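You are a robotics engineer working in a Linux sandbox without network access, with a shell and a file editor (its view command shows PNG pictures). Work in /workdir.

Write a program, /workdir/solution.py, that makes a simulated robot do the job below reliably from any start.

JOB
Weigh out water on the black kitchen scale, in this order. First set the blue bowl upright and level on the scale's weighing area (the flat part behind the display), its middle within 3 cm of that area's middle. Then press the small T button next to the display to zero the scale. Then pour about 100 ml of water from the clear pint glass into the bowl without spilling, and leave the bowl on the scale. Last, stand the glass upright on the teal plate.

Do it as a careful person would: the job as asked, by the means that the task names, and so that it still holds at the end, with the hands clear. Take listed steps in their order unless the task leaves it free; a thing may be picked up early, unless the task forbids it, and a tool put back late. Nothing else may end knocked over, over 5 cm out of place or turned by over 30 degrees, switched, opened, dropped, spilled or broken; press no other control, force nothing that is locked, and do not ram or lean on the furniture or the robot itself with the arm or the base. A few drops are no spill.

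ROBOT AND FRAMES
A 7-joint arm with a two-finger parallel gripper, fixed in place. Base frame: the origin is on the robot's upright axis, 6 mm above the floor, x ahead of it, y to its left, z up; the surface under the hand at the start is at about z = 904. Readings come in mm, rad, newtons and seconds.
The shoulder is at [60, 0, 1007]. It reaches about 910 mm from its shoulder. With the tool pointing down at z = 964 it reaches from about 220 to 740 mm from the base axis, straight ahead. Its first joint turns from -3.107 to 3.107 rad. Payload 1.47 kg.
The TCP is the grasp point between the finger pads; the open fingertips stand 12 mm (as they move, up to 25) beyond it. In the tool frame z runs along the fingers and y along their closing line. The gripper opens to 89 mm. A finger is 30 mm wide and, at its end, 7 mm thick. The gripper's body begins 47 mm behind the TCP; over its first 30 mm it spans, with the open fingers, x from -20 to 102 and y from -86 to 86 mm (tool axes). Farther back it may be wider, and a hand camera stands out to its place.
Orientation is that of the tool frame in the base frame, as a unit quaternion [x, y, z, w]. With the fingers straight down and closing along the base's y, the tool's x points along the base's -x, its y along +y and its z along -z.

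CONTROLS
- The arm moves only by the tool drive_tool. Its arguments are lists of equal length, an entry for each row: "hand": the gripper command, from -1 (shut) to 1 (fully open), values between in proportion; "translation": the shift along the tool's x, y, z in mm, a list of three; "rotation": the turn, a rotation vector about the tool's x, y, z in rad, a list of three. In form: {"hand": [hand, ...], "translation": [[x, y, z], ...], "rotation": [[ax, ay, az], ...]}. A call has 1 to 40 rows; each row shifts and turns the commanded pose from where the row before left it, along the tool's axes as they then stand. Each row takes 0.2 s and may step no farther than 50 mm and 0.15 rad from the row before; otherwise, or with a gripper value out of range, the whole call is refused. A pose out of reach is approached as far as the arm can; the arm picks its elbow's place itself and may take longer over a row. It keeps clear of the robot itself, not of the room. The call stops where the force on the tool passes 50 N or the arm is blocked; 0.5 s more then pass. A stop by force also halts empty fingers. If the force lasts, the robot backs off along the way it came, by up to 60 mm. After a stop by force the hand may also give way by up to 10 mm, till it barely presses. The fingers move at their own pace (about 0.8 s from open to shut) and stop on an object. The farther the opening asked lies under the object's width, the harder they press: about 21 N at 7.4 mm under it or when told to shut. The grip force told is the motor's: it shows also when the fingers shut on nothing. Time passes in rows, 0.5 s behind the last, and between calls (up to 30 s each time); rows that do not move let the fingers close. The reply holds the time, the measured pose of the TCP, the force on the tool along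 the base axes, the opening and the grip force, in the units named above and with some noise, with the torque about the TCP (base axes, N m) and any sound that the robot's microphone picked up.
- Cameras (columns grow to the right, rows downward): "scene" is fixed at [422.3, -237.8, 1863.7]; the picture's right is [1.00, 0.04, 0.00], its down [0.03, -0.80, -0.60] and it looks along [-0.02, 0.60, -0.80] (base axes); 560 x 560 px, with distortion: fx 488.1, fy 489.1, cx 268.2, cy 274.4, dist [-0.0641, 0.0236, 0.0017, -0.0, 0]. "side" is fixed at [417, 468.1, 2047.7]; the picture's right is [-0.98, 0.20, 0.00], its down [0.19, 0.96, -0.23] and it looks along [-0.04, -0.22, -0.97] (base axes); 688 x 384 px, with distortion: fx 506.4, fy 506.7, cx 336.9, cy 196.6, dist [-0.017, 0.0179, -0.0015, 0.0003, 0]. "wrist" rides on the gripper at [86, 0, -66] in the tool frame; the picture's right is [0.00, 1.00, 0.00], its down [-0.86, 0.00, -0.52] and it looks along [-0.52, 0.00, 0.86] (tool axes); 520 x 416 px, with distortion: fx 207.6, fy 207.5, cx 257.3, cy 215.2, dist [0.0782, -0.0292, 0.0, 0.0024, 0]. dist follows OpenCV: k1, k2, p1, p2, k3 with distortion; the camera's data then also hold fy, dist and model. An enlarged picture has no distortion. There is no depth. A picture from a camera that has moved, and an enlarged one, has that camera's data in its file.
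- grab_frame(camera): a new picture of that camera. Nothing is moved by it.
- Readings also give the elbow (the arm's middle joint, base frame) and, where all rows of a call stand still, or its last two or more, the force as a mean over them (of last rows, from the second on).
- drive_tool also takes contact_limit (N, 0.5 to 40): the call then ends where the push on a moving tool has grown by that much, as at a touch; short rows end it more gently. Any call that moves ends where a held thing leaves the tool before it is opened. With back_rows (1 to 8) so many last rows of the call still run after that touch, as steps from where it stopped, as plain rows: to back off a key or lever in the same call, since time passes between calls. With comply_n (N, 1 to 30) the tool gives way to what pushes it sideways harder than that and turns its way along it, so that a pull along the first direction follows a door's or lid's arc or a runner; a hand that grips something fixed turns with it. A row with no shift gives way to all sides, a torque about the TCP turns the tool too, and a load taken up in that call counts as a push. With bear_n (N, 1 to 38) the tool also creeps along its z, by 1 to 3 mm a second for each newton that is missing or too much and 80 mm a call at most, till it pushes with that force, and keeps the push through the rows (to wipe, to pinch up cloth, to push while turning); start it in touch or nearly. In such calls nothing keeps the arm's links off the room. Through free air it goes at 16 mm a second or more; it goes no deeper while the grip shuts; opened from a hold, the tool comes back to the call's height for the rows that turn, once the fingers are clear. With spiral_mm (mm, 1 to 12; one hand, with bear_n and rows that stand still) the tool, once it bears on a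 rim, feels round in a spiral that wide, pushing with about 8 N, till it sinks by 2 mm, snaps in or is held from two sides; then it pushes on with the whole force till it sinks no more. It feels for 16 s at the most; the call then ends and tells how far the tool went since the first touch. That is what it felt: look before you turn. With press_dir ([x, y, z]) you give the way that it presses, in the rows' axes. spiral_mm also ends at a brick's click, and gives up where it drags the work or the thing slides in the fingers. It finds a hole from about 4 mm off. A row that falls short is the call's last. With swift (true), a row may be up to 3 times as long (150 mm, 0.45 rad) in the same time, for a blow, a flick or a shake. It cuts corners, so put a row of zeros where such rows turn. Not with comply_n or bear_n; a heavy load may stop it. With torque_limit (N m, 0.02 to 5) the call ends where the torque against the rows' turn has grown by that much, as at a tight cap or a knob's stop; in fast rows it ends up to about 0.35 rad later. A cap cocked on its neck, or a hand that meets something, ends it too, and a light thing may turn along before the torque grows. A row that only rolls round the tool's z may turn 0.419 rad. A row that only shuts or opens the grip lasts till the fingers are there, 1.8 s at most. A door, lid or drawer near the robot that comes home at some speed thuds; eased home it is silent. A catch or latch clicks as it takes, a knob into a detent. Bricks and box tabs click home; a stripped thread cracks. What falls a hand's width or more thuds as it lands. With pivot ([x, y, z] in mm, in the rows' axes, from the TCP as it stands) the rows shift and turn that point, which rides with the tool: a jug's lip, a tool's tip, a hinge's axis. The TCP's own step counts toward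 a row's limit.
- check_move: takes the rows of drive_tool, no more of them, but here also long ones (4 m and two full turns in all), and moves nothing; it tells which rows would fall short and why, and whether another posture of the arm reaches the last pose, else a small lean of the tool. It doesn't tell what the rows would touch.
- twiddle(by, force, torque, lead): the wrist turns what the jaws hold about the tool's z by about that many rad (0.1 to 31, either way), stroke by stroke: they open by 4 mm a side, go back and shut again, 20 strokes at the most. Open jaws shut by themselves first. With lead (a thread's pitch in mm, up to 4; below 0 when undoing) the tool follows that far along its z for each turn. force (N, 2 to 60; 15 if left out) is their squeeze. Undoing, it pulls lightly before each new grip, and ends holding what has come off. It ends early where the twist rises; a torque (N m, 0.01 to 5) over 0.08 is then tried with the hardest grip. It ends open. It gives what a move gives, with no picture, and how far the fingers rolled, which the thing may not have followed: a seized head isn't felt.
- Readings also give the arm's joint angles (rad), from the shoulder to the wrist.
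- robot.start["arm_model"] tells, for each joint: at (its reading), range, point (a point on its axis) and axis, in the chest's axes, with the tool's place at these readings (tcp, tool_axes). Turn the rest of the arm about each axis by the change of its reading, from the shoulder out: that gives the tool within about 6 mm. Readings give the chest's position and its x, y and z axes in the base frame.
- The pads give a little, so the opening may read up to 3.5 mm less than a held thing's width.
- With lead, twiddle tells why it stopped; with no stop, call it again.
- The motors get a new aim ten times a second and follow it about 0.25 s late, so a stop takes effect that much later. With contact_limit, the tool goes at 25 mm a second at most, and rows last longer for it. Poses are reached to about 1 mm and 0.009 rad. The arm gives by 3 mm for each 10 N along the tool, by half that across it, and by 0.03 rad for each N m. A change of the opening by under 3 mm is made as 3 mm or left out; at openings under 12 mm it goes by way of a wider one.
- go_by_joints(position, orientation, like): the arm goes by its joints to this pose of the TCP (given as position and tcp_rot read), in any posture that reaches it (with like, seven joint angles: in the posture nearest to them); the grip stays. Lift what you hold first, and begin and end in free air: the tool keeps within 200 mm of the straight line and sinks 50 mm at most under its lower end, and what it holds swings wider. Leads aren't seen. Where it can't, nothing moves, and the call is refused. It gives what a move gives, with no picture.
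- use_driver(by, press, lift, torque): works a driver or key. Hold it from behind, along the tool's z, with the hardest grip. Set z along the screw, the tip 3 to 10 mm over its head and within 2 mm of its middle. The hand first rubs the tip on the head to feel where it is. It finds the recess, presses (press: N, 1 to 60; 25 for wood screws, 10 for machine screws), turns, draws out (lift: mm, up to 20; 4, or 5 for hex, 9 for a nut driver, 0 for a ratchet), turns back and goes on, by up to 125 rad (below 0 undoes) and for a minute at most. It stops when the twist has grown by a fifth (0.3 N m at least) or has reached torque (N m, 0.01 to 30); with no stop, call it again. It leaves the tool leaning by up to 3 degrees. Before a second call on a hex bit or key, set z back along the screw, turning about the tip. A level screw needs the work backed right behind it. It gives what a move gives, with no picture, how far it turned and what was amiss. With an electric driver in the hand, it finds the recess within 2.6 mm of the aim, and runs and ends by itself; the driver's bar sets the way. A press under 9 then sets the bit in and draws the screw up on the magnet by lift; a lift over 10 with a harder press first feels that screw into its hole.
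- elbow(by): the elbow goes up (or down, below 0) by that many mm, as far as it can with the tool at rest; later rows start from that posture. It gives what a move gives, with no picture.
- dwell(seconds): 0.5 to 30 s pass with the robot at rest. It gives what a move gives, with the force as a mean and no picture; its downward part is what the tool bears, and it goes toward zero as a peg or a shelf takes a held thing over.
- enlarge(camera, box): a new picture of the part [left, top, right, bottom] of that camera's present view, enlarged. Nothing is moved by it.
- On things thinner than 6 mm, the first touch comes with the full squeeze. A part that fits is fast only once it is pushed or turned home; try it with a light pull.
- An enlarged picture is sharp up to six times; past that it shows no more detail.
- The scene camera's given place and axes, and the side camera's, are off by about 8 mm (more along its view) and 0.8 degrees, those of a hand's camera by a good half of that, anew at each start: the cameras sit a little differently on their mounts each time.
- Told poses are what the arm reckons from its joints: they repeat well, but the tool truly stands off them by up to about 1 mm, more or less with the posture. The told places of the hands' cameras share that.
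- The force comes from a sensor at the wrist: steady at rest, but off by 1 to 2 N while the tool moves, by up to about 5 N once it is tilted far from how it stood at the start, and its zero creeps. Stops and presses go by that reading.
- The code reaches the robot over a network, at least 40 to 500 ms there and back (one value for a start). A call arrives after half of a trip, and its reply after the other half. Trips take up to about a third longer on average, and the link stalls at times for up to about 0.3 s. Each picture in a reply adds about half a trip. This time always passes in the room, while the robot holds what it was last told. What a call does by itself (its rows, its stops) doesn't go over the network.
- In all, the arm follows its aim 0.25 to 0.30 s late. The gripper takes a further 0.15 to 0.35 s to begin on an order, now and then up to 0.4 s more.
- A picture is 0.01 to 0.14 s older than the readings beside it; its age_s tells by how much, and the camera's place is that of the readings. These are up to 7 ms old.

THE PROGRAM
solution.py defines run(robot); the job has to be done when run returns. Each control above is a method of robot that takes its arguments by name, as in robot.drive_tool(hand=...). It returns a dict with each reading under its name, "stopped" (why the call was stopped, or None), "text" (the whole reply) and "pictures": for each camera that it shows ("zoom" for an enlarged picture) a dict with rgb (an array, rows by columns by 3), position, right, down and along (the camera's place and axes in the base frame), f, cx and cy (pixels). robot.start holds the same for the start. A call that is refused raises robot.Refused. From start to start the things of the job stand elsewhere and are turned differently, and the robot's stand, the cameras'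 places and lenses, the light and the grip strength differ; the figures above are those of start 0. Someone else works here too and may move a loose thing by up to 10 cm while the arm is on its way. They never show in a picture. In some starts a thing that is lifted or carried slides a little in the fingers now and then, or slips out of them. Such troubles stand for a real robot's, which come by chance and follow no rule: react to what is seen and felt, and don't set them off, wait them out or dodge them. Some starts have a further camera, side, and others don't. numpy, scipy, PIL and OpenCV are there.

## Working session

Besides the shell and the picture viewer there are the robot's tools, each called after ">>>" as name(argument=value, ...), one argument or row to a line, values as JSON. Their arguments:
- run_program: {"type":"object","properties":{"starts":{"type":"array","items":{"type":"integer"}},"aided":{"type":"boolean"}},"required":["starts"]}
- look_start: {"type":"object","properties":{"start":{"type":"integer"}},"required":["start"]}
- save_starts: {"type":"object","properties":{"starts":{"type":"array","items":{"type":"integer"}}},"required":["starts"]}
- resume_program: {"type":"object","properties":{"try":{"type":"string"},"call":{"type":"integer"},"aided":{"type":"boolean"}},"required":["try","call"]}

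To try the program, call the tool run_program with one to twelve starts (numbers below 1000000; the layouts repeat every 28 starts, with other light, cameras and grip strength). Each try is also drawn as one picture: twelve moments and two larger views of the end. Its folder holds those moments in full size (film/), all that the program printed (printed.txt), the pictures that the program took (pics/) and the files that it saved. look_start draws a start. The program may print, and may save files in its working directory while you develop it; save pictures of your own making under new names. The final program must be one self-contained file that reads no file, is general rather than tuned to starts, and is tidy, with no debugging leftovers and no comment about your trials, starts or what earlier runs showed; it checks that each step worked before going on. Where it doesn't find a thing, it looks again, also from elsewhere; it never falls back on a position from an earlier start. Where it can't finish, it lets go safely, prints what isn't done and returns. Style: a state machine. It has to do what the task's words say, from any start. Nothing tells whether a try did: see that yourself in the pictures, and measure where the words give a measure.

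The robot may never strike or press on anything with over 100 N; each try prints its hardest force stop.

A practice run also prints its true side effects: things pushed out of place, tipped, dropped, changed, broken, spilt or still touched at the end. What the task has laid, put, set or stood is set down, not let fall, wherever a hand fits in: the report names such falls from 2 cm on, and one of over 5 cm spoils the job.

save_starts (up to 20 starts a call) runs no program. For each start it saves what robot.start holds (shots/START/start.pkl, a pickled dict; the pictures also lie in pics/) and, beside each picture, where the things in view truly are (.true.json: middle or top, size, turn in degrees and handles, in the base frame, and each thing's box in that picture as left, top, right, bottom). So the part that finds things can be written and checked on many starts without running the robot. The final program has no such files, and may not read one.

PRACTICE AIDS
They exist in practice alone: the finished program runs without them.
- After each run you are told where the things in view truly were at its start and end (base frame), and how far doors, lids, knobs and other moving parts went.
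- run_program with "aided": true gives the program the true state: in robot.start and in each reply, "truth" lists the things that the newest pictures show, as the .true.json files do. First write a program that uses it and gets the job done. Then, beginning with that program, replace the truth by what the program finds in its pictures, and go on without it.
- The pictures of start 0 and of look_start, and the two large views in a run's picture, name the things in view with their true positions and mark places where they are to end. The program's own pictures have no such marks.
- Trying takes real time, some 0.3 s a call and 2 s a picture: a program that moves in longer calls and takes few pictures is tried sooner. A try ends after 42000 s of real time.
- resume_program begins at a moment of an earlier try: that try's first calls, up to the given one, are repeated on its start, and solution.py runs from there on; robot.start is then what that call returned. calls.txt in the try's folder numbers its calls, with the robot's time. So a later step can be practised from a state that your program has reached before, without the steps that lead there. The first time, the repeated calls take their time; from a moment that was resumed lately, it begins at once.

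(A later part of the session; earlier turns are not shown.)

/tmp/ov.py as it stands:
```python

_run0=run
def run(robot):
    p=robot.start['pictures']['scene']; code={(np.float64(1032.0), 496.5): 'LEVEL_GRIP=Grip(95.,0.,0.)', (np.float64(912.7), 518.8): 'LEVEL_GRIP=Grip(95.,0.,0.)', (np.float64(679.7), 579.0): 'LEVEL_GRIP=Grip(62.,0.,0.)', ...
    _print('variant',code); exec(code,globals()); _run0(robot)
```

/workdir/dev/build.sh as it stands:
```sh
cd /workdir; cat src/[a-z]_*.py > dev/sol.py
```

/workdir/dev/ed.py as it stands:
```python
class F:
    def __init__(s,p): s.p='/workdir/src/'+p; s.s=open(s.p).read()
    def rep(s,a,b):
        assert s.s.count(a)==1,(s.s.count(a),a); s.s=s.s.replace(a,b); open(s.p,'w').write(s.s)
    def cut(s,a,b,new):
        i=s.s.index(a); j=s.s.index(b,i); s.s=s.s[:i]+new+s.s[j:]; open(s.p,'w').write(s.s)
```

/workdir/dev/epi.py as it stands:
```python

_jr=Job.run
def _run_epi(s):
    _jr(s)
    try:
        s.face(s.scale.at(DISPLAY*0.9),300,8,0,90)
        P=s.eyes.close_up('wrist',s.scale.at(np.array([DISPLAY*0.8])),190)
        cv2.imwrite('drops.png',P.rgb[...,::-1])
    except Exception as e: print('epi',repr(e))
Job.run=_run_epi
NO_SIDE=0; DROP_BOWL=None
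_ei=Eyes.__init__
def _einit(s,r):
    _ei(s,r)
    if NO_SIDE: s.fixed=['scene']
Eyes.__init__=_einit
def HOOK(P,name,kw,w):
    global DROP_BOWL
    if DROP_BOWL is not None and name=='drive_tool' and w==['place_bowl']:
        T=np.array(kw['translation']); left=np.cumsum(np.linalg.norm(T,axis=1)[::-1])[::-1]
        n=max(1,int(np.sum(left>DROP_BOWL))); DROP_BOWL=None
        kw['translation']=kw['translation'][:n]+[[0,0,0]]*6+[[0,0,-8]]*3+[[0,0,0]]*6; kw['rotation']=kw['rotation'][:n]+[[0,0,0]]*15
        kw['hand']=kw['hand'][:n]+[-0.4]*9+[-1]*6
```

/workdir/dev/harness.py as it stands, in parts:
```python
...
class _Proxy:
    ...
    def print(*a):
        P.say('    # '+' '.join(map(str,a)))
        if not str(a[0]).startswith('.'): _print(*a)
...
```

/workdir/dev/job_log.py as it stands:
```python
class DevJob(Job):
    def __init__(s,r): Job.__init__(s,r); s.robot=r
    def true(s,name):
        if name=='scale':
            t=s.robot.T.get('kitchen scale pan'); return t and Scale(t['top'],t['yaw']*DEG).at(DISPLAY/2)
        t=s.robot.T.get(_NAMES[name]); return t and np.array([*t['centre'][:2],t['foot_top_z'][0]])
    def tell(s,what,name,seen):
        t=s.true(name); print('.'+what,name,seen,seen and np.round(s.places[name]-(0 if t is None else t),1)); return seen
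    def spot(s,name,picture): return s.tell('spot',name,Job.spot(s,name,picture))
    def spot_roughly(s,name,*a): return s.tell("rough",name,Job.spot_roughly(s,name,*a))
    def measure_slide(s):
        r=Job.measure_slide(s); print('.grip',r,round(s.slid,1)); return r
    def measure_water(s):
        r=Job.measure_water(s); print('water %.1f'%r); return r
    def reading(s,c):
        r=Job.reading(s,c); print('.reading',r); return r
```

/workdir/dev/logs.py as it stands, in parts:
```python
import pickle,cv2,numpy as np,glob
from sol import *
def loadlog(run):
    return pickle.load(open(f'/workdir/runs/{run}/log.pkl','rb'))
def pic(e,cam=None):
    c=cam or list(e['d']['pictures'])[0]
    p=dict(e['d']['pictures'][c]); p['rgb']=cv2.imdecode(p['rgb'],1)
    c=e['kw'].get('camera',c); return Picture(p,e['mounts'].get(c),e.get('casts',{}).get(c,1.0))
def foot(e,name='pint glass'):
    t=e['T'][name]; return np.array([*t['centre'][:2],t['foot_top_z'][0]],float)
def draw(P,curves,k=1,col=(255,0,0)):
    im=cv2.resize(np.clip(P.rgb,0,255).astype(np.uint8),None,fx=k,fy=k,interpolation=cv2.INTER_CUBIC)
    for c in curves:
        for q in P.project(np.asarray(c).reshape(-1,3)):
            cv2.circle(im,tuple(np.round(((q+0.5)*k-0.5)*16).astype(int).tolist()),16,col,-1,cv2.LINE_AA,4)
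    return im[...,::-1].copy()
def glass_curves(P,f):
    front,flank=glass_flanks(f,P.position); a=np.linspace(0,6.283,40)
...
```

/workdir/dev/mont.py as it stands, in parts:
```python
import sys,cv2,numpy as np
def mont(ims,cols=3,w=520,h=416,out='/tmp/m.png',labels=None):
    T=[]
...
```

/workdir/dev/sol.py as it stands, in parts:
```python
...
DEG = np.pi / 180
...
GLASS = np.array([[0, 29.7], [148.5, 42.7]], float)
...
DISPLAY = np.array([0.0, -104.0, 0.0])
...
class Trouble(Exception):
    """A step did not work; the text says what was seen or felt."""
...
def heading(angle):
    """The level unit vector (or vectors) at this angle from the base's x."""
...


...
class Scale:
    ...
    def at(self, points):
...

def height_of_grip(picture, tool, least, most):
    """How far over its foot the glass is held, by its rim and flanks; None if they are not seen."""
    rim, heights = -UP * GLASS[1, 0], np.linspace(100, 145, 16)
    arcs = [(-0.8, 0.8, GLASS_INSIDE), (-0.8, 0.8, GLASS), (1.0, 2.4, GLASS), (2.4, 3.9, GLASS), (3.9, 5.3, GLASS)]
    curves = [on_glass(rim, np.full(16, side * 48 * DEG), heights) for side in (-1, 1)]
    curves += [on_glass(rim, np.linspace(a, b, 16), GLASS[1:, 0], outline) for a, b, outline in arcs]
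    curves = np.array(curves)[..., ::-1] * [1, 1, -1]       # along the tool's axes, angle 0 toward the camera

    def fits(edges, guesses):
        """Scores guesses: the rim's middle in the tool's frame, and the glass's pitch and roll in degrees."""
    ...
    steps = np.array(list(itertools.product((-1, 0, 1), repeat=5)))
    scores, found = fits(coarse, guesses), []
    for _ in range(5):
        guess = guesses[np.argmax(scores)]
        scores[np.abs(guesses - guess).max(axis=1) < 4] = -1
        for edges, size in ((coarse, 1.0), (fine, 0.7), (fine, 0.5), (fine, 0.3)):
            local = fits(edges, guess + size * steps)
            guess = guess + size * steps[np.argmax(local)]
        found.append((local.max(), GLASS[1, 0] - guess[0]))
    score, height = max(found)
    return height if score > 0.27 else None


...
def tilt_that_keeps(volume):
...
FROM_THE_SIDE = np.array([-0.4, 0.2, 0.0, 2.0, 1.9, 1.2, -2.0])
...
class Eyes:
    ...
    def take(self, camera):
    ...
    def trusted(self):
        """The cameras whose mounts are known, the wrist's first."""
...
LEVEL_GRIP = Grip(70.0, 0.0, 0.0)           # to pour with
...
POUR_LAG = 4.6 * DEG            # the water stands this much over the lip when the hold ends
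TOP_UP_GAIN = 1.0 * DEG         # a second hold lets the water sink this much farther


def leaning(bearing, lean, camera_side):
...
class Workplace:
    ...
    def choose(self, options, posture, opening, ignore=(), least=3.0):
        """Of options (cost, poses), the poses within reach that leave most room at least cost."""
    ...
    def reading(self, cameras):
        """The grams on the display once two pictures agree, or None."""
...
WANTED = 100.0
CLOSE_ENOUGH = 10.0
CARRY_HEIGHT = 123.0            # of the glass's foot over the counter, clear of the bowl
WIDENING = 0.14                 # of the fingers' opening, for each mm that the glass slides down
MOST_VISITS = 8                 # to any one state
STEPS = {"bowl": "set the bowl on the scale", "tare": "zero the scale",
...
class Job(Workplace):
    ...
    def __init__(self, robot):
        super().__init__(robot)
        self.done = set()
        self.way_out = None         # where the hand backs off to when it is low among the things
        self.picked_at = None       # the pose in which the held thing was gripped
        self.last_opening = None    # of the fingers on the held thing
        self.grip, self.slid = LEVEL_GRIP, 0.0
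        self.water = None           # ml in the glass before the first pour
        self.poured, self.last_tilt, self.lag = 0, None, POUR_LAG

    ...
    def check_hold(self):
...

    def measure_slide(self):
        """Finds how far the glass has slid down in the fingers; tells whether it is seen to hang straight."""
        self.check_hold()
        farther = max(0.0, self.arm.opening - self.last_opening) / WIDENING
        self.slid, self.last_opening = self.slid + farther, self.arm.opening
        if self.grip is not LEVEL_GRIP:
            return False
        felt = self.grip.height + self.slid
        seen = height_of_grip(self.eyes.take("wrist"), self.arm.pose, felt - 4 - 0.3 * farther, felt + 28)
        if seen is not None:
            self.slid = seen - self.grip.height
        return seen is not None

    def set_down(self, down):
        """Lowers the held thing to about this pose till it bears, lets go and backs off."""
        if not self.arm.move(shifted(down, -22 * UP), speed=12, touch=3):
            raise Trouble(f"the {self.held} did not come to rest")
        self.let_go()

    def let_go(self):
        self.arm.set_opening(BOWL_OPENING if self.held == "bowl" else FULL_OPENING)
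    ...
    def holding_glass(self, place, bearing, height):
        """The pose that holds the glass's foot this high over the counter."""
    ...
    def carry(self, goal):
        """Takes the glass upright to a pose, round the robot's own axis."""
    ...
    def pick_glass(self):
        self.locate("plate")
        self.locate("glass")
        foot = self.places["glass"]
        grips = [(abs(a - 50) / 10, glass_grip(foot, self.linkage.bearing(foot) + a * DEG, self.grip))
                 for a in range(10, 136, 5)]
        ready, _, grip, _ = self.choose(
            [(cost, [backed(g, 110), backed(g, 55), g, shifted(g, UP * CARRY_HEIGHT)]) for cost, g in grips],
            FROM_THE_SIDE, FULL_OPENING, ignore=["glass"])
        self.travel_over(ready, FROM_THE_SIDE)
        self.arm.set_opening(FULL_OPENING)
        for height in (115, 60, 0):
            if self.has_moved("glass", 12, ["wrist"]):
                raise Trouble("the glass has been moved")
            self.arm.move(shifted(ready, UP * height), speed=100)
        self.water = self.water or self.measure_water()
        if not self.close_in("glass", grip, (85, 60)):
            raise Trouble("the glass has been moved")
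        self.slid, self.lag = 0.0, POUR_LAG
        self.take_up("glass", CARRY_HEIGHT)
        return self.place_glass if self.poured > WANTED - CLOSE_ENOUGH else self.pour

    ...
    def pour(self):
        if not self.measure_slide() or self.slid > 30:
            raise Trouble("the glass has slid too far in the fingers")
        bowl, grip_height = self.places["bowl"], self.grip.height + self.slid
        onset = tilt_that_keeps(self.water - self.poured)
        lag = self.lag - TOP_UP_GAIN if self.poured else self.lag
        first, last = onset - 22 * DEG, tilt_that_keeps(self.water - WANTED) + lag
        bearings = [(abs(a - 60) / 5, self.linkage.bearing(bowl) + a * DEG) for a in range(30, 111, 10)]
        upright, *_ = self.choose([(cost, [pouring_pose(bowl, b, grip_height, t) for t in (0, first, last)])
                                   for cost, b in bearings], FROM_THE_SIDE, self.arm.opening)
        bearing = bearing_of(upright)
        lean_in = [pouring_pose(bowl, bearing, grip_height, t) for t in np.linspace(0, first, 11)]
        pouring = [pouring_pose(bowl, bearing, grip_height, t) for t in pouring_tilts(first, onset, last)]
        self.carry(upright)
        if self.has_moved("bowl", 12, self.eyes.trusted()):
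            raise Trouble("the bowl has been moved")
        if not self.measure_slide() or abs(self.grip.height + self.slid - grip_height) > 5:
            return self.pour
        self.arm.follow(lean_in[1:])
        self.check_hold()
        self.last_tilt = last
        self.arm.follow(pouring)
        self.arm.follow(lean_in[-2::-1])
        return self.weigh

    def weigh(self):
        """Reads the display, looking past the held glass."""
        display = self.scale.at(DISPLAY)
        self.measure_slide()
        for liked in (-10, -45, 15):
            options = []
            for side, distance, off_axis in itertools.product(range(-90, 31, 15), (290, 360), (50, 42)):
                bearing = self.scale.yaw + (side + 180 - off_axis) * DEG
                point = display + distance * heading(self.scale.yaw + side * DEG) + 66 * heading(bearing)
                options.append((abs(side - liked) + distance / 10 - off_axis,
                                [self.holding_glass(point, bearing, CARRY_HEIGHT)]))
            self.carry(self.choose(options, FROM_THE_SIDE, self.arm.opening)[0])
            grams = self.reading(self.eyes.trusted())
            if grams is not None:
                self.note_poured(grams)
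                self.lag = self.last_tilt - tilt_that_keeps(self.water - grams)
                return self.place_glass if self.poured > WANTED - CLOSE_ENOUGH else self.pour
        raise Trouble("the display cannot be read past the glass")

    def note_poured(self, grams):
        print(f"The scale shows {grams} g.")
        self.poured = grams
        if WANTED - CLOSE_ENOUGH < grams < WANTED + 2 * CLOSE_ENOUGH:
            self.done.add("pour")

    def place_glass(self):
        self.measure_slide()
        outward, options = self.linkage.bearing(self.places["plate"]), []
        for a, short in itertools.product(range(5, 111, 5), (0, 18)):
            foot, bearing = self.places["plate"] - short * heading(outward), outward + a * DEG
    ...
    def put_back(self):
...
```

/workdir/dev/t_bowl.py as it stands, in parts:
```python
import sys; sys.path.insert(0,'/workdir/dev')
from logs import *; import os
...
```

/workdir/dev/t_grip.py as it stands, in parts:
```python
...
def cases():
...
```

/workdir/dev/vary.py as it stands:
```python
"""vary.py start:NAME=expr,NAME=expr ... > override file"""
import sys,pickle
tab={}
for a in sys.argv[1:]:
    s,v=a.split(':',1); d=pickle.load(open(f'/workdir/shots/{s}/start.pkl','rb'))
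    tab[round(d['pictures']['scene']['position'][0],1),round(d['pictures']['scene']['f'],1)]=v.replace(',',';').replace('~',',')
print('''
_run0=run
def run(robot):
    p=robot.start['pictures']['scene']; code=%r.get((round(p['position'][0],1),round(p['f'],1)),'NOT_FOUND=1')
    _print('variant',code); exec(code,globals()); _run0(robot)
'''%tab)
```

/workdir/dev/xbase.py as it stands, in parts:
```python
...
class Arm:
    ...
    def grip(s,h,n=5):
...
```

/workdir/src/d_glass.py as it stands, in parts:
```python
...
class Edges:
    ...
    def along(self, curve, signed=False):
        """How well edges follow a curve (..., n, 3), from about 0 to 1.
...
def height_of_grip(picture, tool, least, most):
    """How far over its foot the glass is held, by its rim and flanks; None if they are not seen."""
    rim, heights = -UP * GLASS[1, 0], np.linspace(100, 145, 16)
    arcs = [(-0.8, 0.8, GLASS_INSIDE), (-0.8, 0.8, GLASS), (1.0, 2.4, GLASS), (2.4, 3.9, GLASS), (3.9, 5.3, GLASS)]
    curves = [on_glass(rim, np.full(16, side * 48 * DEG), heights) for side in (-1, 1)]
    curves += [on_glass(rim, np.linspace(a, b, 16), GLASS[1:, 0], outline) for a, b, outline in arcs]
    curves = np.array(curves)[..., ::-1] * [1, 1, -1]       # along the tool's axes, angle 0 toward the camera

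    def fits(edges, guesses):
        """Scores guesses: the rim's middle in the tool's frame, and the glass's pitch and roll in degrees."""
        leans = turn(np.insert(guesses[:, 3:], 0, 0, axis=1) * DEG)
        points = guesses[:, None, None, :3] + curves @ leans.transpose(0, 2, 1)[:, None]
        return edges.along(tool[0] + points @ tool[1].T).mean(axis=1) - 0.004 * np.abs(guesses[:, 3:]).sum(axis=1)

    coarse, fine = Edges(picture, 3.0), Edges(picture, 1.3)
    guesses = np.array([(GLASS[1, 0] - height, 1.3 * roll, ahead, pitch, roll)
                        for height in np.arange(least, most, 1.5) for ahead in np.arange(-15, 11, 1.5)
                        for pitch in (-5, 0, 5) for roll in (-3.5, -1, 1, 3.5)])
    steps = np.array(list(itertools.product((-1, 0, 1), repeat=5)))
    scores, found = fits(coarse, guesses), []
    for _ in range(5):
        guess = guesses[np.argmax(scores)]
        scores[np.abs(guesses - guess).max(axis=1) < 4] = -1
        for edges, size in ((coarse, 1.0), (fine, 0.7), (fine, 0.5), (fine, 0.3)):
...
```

```bash
cd /workdir/dev && cat > /tmp/e5.py <<'EOF'
import sys; sys.path.insert(0,'/workdir/dev')
from ed import F
f=F('d_glass.py')
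f.rep('''def height_of_grip(picture, tool, least, most):
    """How far over its foot the glass is held, by its rim and flanks; None if they are not seen."""''','''def glass_in_hand(picture, tool, least, most):
    """How far over its foot the glass is held and how askew, by its rim and flanks; None if they are not seen."""''')
f.rep('''        found.append((local.max(), GLASS[1, 0] - guess[0]))
    score, height = max(found)
    return height if score > 0.27 else None''','''        found.append((local.max(), GLASS[1, 0] - guess[0], np.abs(guess[3:]).max() * DEG))
    score, height, skew = max(found)
    return (height, skew) if score > 0.27 else None''')
f=F('h_job.py')
f.cut('''    def measure_slide''','''    def set_down''','''    def measure_slide(self):
        """Finds how far the glass has slid down in the fingers, by feel and by sight, and how askew it hangs."""
        self.check_hold()
        farther = max(0.0, self.arm.opening - self.last_opening) / WIDENING
        felt, seen = self.grip.height + self.slid + farther, None
        if self.grip is LEVEL_GRIP:
            seen = glass_in_hand(self.eyes.take("wrist"), self.arm.pose, felt - 4 - 0.3 * farther, felt + 28)
        height, self.skew = seen or (felt, np.inf)
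        self.slid, self.last_opening = height - self.grip.height, self.arm.opening

    def check_seat(self):
        """The tilt sets the amount, so the glass has to sit as it was gripped; after many grips, roughly so."""
        most_slide, most_skew = (10, 2.8 * DEG) if self.glass_grips < 4 else (30, 8 * DEG)
        for _ in range(2):
            self.measure_slide()
            if self.slid < most_slide and self.skew < most_skew:
                return
        raise Trouble("the glass has shifted in the fingers")

''')
f.rep('''        self.grip, self.slid = LEVEL_GRIP, 0.0
        self.water = None           # ml in the glass before the first pour
''','''        self.grip, self.glass_grips = LEVEL_GRIP, 0
        self.slid, self.skew = 0.0, 0.0
        self.water = None           # ml in the glass before the first pour
''')
f.rep('''        self.slid, self.lag = 0.0, POUR_LAG
''','''        self.slid, self.lag = 0.0, min(self.lag, POUR_LAG + GRIP_DOUBT)
        self.glass_grips += 1
''')
f.rep('''        if not self.measure_slide() or self.slid > 30:
            raise Trouble("the glass has slid too far in the fingers")
''','''        self.check_seat()
''')
f.rep('''        if not self.measure_slide() or abs(self.grip.height + self.slid - grip_height) > 5:
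''','''        self.check_seat()
        if abs(self.grip.height + self.slid - grip_height) > 5:
''')
f.rep('''sink this much farther
''','''sink this much farther
GRIP_DOUBT = 0.6 * DEG          # a freshly gripped glass sits this true in the hand
''')
f.cut('''    def weigh(self):''','''    def note_poured''','''    def weigh(self):
        """Goes on by what the scale shows; a first pour that fell short calls for a fresh grip."""
        before = self.poured
        self.note_poured(self.reading_past_glass())
        self.lag = self.last_tilt - tilt_that_keeps(self.water - self.poured)
        if self.poured > WANTED - CLOSE_ENOUGH:
            return self.place_glass
        if before or not self.poured:
            return self.pour
        self.put_back()
        return self.pick_glass

    def reading_past_glass(self):
        display = self.scale.at(DISPLAY)
        self.measure_slide()
        for liked in (-10, -45, 15):
            options = []
            for side, distance, off_axis in itertools.product(range(-90, 31, 15), (290, 360), (50, 42)):
                bearing = self.scale.yaw + (side + 180 - off_axis) * DEG
                point = display + distance * heading(self.scale.yaw + side * DEG) + 66 * heading(bearing)
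                options.append((abs(side - liked) + distance / 10 - off_axis,
                                [self.holding_glass(point, bearing, CARRY_HEIGHT)]))
            self.carry(self.choose(options, FROM_THE_SIDE, self.arm.opening)[0])
            grams = self.reading(self.eyes.trusted())
            if grams is not None:
                return grams
        raise Trouble("the display cannot be read past the glass")

''')
f.rep("MOST_VISITS = 8 ","MOST_VISITS = 10")
EOF
python3 /tmp/e5.py; sh build.sh; sed -i "s/r=Job.measure_slide(s); print('.grip',r,round(s.slid,1)); return r/Job.measure_slide(s); print('.grip',round(s.slid,1),round(s.skew\/DEG,1))/" job_log.py; grep -n "\.grip" job_log.py
cat > t_grip2.py <<'EOF'
from t_grip import *
from multiprocessing import Pool
import sol
def one(c):
    run,i,e,pose,w,cc,tilt=c
    true=74.25-cc[0]
    P=pic(e); a=glass_in_hand(P,pose,true-4,true+28)
    return run,i,round(true),tilt,a and float(round(a[0]-true,1)),a and float(round(a[1]/DEG,1))
C=[c for c in cases() if abs(c[3][1][2,2])<0.1 and c[0]>'012' and c[0][:3]!='020' and 'measure_slide' in c[2]['where']]
C=[c for k,c in enumerate(C) if c[2]['where'].startswith('pour') or c[6]>1]
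with Pool(2) as p: A=p.map(one,C)
v=[a[4] for a in A]; print(len(v),v.count(None),np.percentile([x for x in v if x is not None],[0,5,50,95,100]))
print('straight',np.percentile([a[5] for a in A if a[3]<2],[50,90,97,100]),[a for a in A if a[3]<2 and(a[5]>2.5 or abs(a[4])>5)])
print('askew',[(a[3],a[5]) for a in A if a[3]>=2])
EOF
time python3 t_grip2.py
```

```text
12:        Job.measure_slide(s); print('.grip',round(s.slid,1),round(s.skew/DEG,1))
164 0 [-5.9   -2.3    0.8    2.585  3.5  ]
straight [0.7   2.8   4.398 6.7  ] [('012_start13', 85, 71, 0, -3.0, 4.5), ('012_start15', 89, 71, 0, -2.5, 6.7), ('012_start16', 101, 71, 0, -2.7, 3.3), ('012_start17', 84, 70, 0, -2.3, 4.5), ('012_start18', 85, 72, 0, -2.3, 4.3), ('012_start25', 108, 87, 1, 0.5, 2.8), ('013_start20', 99, 71, 0, -5.9, 4.1), ('013_start21', 110, 93, 1, 2.5, 3.0), ('013_start27', 98, 71, 0, -4.3, 4.2), ('016_start41', 98, 72, 0, -1.8, 3.5), ('016_start46', 84, 71, 0, -3.5, 4.7), ('019_start112', 88, 96, 0, 1.0, 2.8), ('019_start113', 86, 62, 0, 0.1, 3.0)]
askew [(5, 3.8), (4, 4.5), (6, 5.7), (6, 5.7), (6, 5.8), (6, 4.7), (6, 4.0), (6, 6.5), (3, 5.4), (3, 4.2), (3, 4.0), (4, 2.5), (4, 4.8), (5, 5.8), (5, 7.0), (5, 5.3), (5, 6.5), (5, 4.5), (5, 6.5), (5, 5.5), (3, 3.1), (3, 3.5), (3, 3.5), (6, 7.2), (7, 5.0), (7, 6.9), (7, 5.5), (6, 6.7), (4, 4.6), (4, 5.2), (4, 4.5), (4, 5.0), (5, 4.7), (3, 1.7), (6, 4.2), (6, 5.7), (6, 5.0), (6, 5.0), (6, 5.4), (6, 5.2), (6, 4.9), (6, 4.3), (6, 5.5), (6, 5.5), (6, 5.0), (6, 2.8)]
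real	0m20.977s
user	0m36.450s
sys	0m2.718s
```

```bash
cd /workdir/dev && cat > /tmp/e6.py <<'EOF'
import sys; sys.path.insert(0,'/workdir/dev')
from ed import F
f=F('d_glass.py')
f.cut('''    guesses = np.array([(GLASS''','''    score, height, skew''','''    steps, found = np.array(list(itertools.product((-1, 0, 1), repeat=5))), []
    for pitch, roll in itertools.product((-5, 0, 5), (-3, 0, 3)):
        guesses = np.array(list(itertools.product(GLASS[1, 0] - np.arange(least, most, 1.5), roll + np.arange(-3, 4, 2),
                                                  np.arange(-15, 11, 1.5), [pitch], [roll])))
        scores = fits(coarse, guesses)
        for _ in range(1 if pitch or roll else 4):
            guess = guesses[np.argmax(scores)]
            scores[np.abs(guesses - guess).max(axis=1) < 2.5] = -1
            for edges, size in ((coarse, 0.7), (fine, 0.7), (fine, 0.5), (fine, 0.5), (fine, 0.3)):
                local = fits(edges, guess + size * steps)
                guess = guess + size * steps[np.argmax(local)]
            found.append((local.max(), GLASS[1, 0] - guess[0], np.abs(guess[3:]).max() * DEG))
''')
EOF
python3 /tmp/e6.py; sh build.sh; time python3 t_grip2.py
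```

```text
164 0 [-5.9  -1.67  0.7   2.67  3.5 ]
straight [0.6   1.23  3.349 6.6  ] [('012_start13', 85, 71, 0, -3.0, 4.0), ('012_start15', 89, 71, 0, -3.0, 6.6), ('013_start20', 99, 71, 0, -5.9, 4.3), ('014_start37', 84, 71, 0, -1.7, 3.1), ('016_start41', 98, 72, 0, -1.5, 3.4), ('019_start113', 86, 62, 0, 0.1, 3.3)]
askew [(5, 3.8), (4, 3.3), (6, 5.7), (6, 5.9), (6, 5.2), (6, 5.9), (6, 4.3), (6, 5.3), (3, 3.3), (3, 3.7), (3, 3.3), (4, 3.1), (4, 4.8), (5, 5.7), (5, 5.5), (5, 5.7), (5, 5.9), (5, 5.7), (5, 5.7), (5, 5.4), (3, 3.5), (3, 3.6), (3, 3.0), (6, 6.4), (7, 5.5), (7, 4.5), (7, 6.6), (6, 7.1), (4, 4.5), (4, 5.0), (4, 4.8), (4, 5.0), (5, 4.8), (3, 2.7), (6, 4.6), (6, 5.5), (6, 3.5), (6, 4.0), (6, 4.5), (6, 4.3), (6, 4.2), (6, 4.6), (6, 5.4), (6, 5.4), (6, 5.8), (6, 6.1)]
real	0m52.633s
user	1m35.367s
sys	0m5.207s
```

```bash
cd /workdir/dev && cat > t_grip3.py <<'EOF'
from t_grip import *
from multiprocessing import Pool
import sol,inspect
src=inspect.getsource(sol.glass_in_hand).replace("    score, height, skew = max(found)\n","    return found\n")
exec(src)
def one(c):
    run,i,e,pose,w,cc,tilt=c
    true=74.25-cc[0]
    F=np.array(glass_in_hand(pic(e),pose,true-4,true+28)); st=F[:,2]<2.5*DEG
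    a=F[st,0].max() if st.any() else 0; b=F[~st,0].max()
    return run,i,tilt,float(round(a,2)),float(round(b-a,3))
C=[c for c in cases() if abs(c[3][1][2,2])<0.1 and c[0]>'012' and c[0][:3]!='020' and 'measure_slide' in c[2]['where']]
C=[c for k,c in enumerate(C) if c[2]['where'].startswith('pour') or c[6]>1]
with Pool(2) as p: A=p.map(one,C)
print(sorted([a for a in A if a[2]<2],key=lambda a:-a[4])[:12])
print(sorted([a for a in A if a[2]>=2],key=lambda a:a[4])[:22])
bad=[a[:2] for a in sorted([a for a in A if a[2]<2],key=lambda a:-a[4])[:6]]
mont([np.clip(pic(c[2]).rgb,0,255).astype(np.uint8)[...,::-1] for c in C if c[:2] in bad],3,620,496,labels=[c[:2] for c in C if c[:2] in bad])
EOF
python3 t_grip3.py
```

```text
[('012_start13', 85, 0, 0.42, 0.062), ('012_start15', 89, 0, 0.52, 0.054), ('019_start113', 86, 0, 0.46, 0.021), ('016_start41', 98, 0, 0.46, 0.019), ('014_start37', 84, 0, 0.44, 0.011), ('013_start20', 99, 0, 0.5, 0.005), ('012_start17', 84, 0, 0.43, -0.002), ('019_start42', 84, 0, 0.47, -0.002), ('013_start27', 98, 0, 0.47, -0.004), ('012_start18', 85, 0, 0.46, -0.009), ('016_start41', 84, 0, 0.46, -0.011), ('016_start42', 98, 0, 0.45, -0.012)]
[('016_start42', 122, 6, 0.33, 0.026), ('013_start26', 89, 3, 0.44, 0.027), ('016_start42', 140, 6, 0.35, 0.028), ('014_start36', 130, 7, 0.33, 0.03), ('016_start42', 121, 6, 0.33, 0.034), ('013_start23', 104, 6, 0.28, 0.037), ('013_start26', 91, 4, 0.45, 0.037), ('016_start42', 126, 6, 0.32, 0.037), ('013_start23', 101, 6, 0.3, 0.038), ('016_start42', 116, 6, 0.32, 0.046), ('013_start23', 107, 6, 0.28, 0.049), ('013_start26', 86, 3, 0.4, 0.049), ('013_start26', 85, 3, 0.39, 0.052), ('016_start42', 106, 6, 0.32, 0.054), ('016_start42', 117, 6, 0.32, 0.054), ('016_start42', 102, 3, 0.4, 0.067), ('014_start36', 112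, 3, 0.47, 0.071), ('014_start36', 128, 7, 0.3, 0.071), ('016_start42', 112, 6, 0.29, 0.073), ('013_start21', 120, 5, 0.42, 0.077), ('016_start42', 137, 6, 0.31, 0.077), ('014_start36', 133, 7, 0.29, 0.084)]
```

View /tmp/m.png

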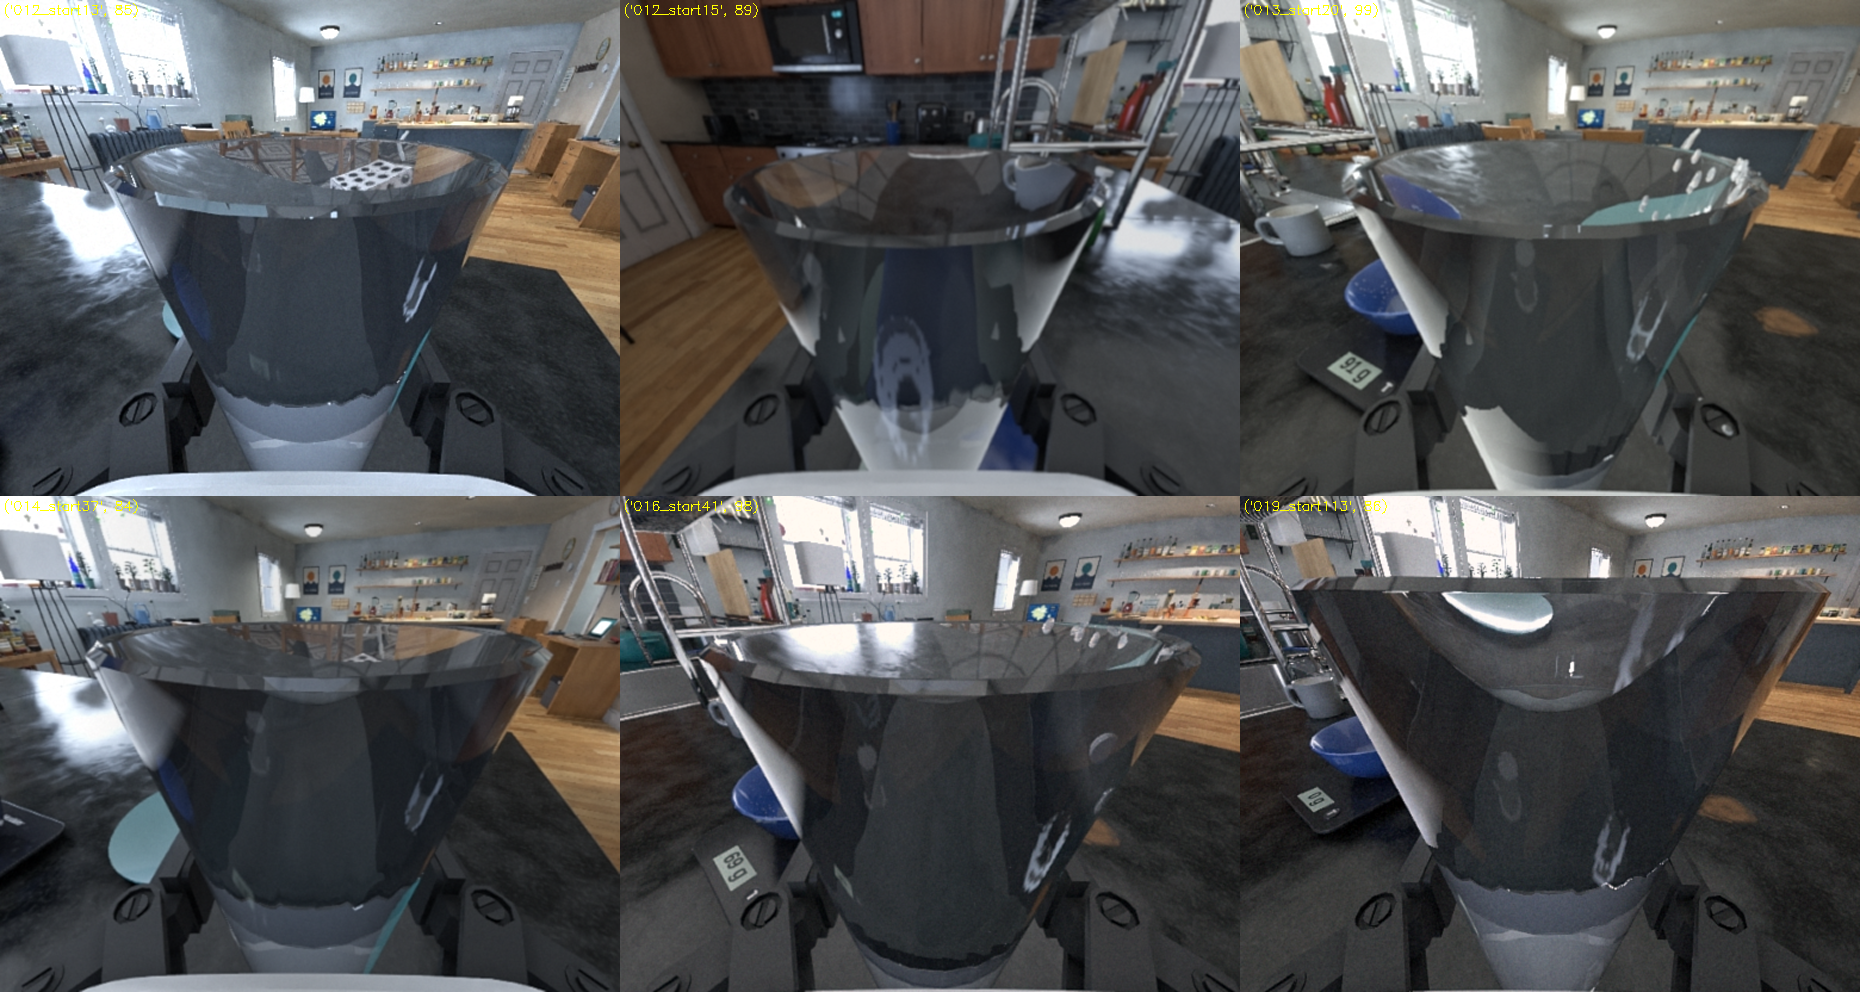

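```bash
cd /workdir/dev && cat > /tmp/e7.py <<'EOF'
import sys; sys.path.insert(0,'/workdir/dev')
from ed import F
f=F('d_glass.py')
f.rep('''        return edges.along(tool[0] + points @ tool[1].T).mean(axis=1) - 0.004 * np.abs(guesses[:, 3:]).sum(axis=1)
''','''        edge_on = np.sum((eye - guesses[:, :3]) * leans[:, :, 0], axis=1) < 3       # any one line fits such a rim
        unlikely = 0.006 * np.abs(guesses[:, 3:]).sum(axis=1) + 0.1 * edge_on
        return edges.along(tool[0] + points @ tool[1].T).mean(axis=1) - unlikely
''')
f.rep('''toward the camera

''','''toward the camera
    eye = (picture.position - tool[0]) @ tool[1]

''')
EOF
python3 /tmp/e7.py; sh build.sh; time python3 t_grip2.py
```

```text
164 0 [-2.2   -0.585  0.8    2.7    3.5  ]
straight [0.6 1.1 1.4 1.9] []
askew [(5, 3.8), (4, 3.3), (6, 5.7), (6, 5.9), (6, 5.2), (6, 4.0), (6, 4.3), (6, 4.8), (3, 3.8), (3, 3.5), (3, 3.6), (4, 3.1), (4, 4.8), (5, 5.7), (5, 5.5), (5, 5.7), (5, 6.0), (5, 5.7), (5, 5.7), (5, 5.4), (3, 3.5), (3, 3.6), (3, 3.0), (6, 6.4), (7, 5.5), (7, 4.3), (7, 6.2), (6, 7.1), (4, 4.5), (4, 5.0), (4, 4.8), (4, 5.0), (5, 4.8), (3, 2.7), (6, 4.6), (6, 4.8), (6, 3.5), (6, 4.0), (6, 4.5), (6, 4.3), (6, 4.8), (6, 4.6), (6, 5.4), (6, 5.4), (6, 5.8), (6, 6.1)]
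real	0m50.452s
user	1m35.227s
sys	0m1.582s
```

```bash
cd /workdir; sed -i 's/(10, 2.8 \* DEG)/(10, 2.5 * DEG)/' src/h_job.py; cat runs/01[2-9]*/printed.txt | grep Trouble | sort | uniq -c; cat >> dev/epi.py <<'EOF'
FIRST_SHORT=0
_pt=pouring_tilts
def pouring_tilts(first,onset,last):
    global FIRST_SHORT
    r=_pt(first,onset,last-FIRST_SHORT*DEG); FIRST_SHORT=0; return r
EOF
python3 dev/vary.py "115:POUR_LAG=1.5*DEG" "116:FIRST_SHORT=3" "117:FIRST_SHORT=1.4" "118:FIRST_SHORT=2" "119:NO_SIDE=1" "120:NO_SIDE=1" > /tmp/ov.py; sh dev/mk.sh dev/job_log.py dev/epi.py /tmp/ov.py
```

```text
      1 Trouble: stopped in row 20: the held thing left the tool; the commanded pose is now the measured one.
     10 Trouble: the bowl has been moved.
      4 Trouble: the bowl is no longer before the hand.
      2 Trouble: the glass does not stand in the middle of the plate.
      2 Trouble: the glass has slid too far in the fingers.
      8 Trouble: the glass is no longer before the hand.
     13 Trouble: the glass is not to be seen upright anywhere.
      3 Trouble: the hand fell short of its aim.
      8 Trouble: the scale is not to be seen upright anywhere.
      1 Trouble: the water line is not seen.
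      6 Trouble: there is no clear way for the hand.
```

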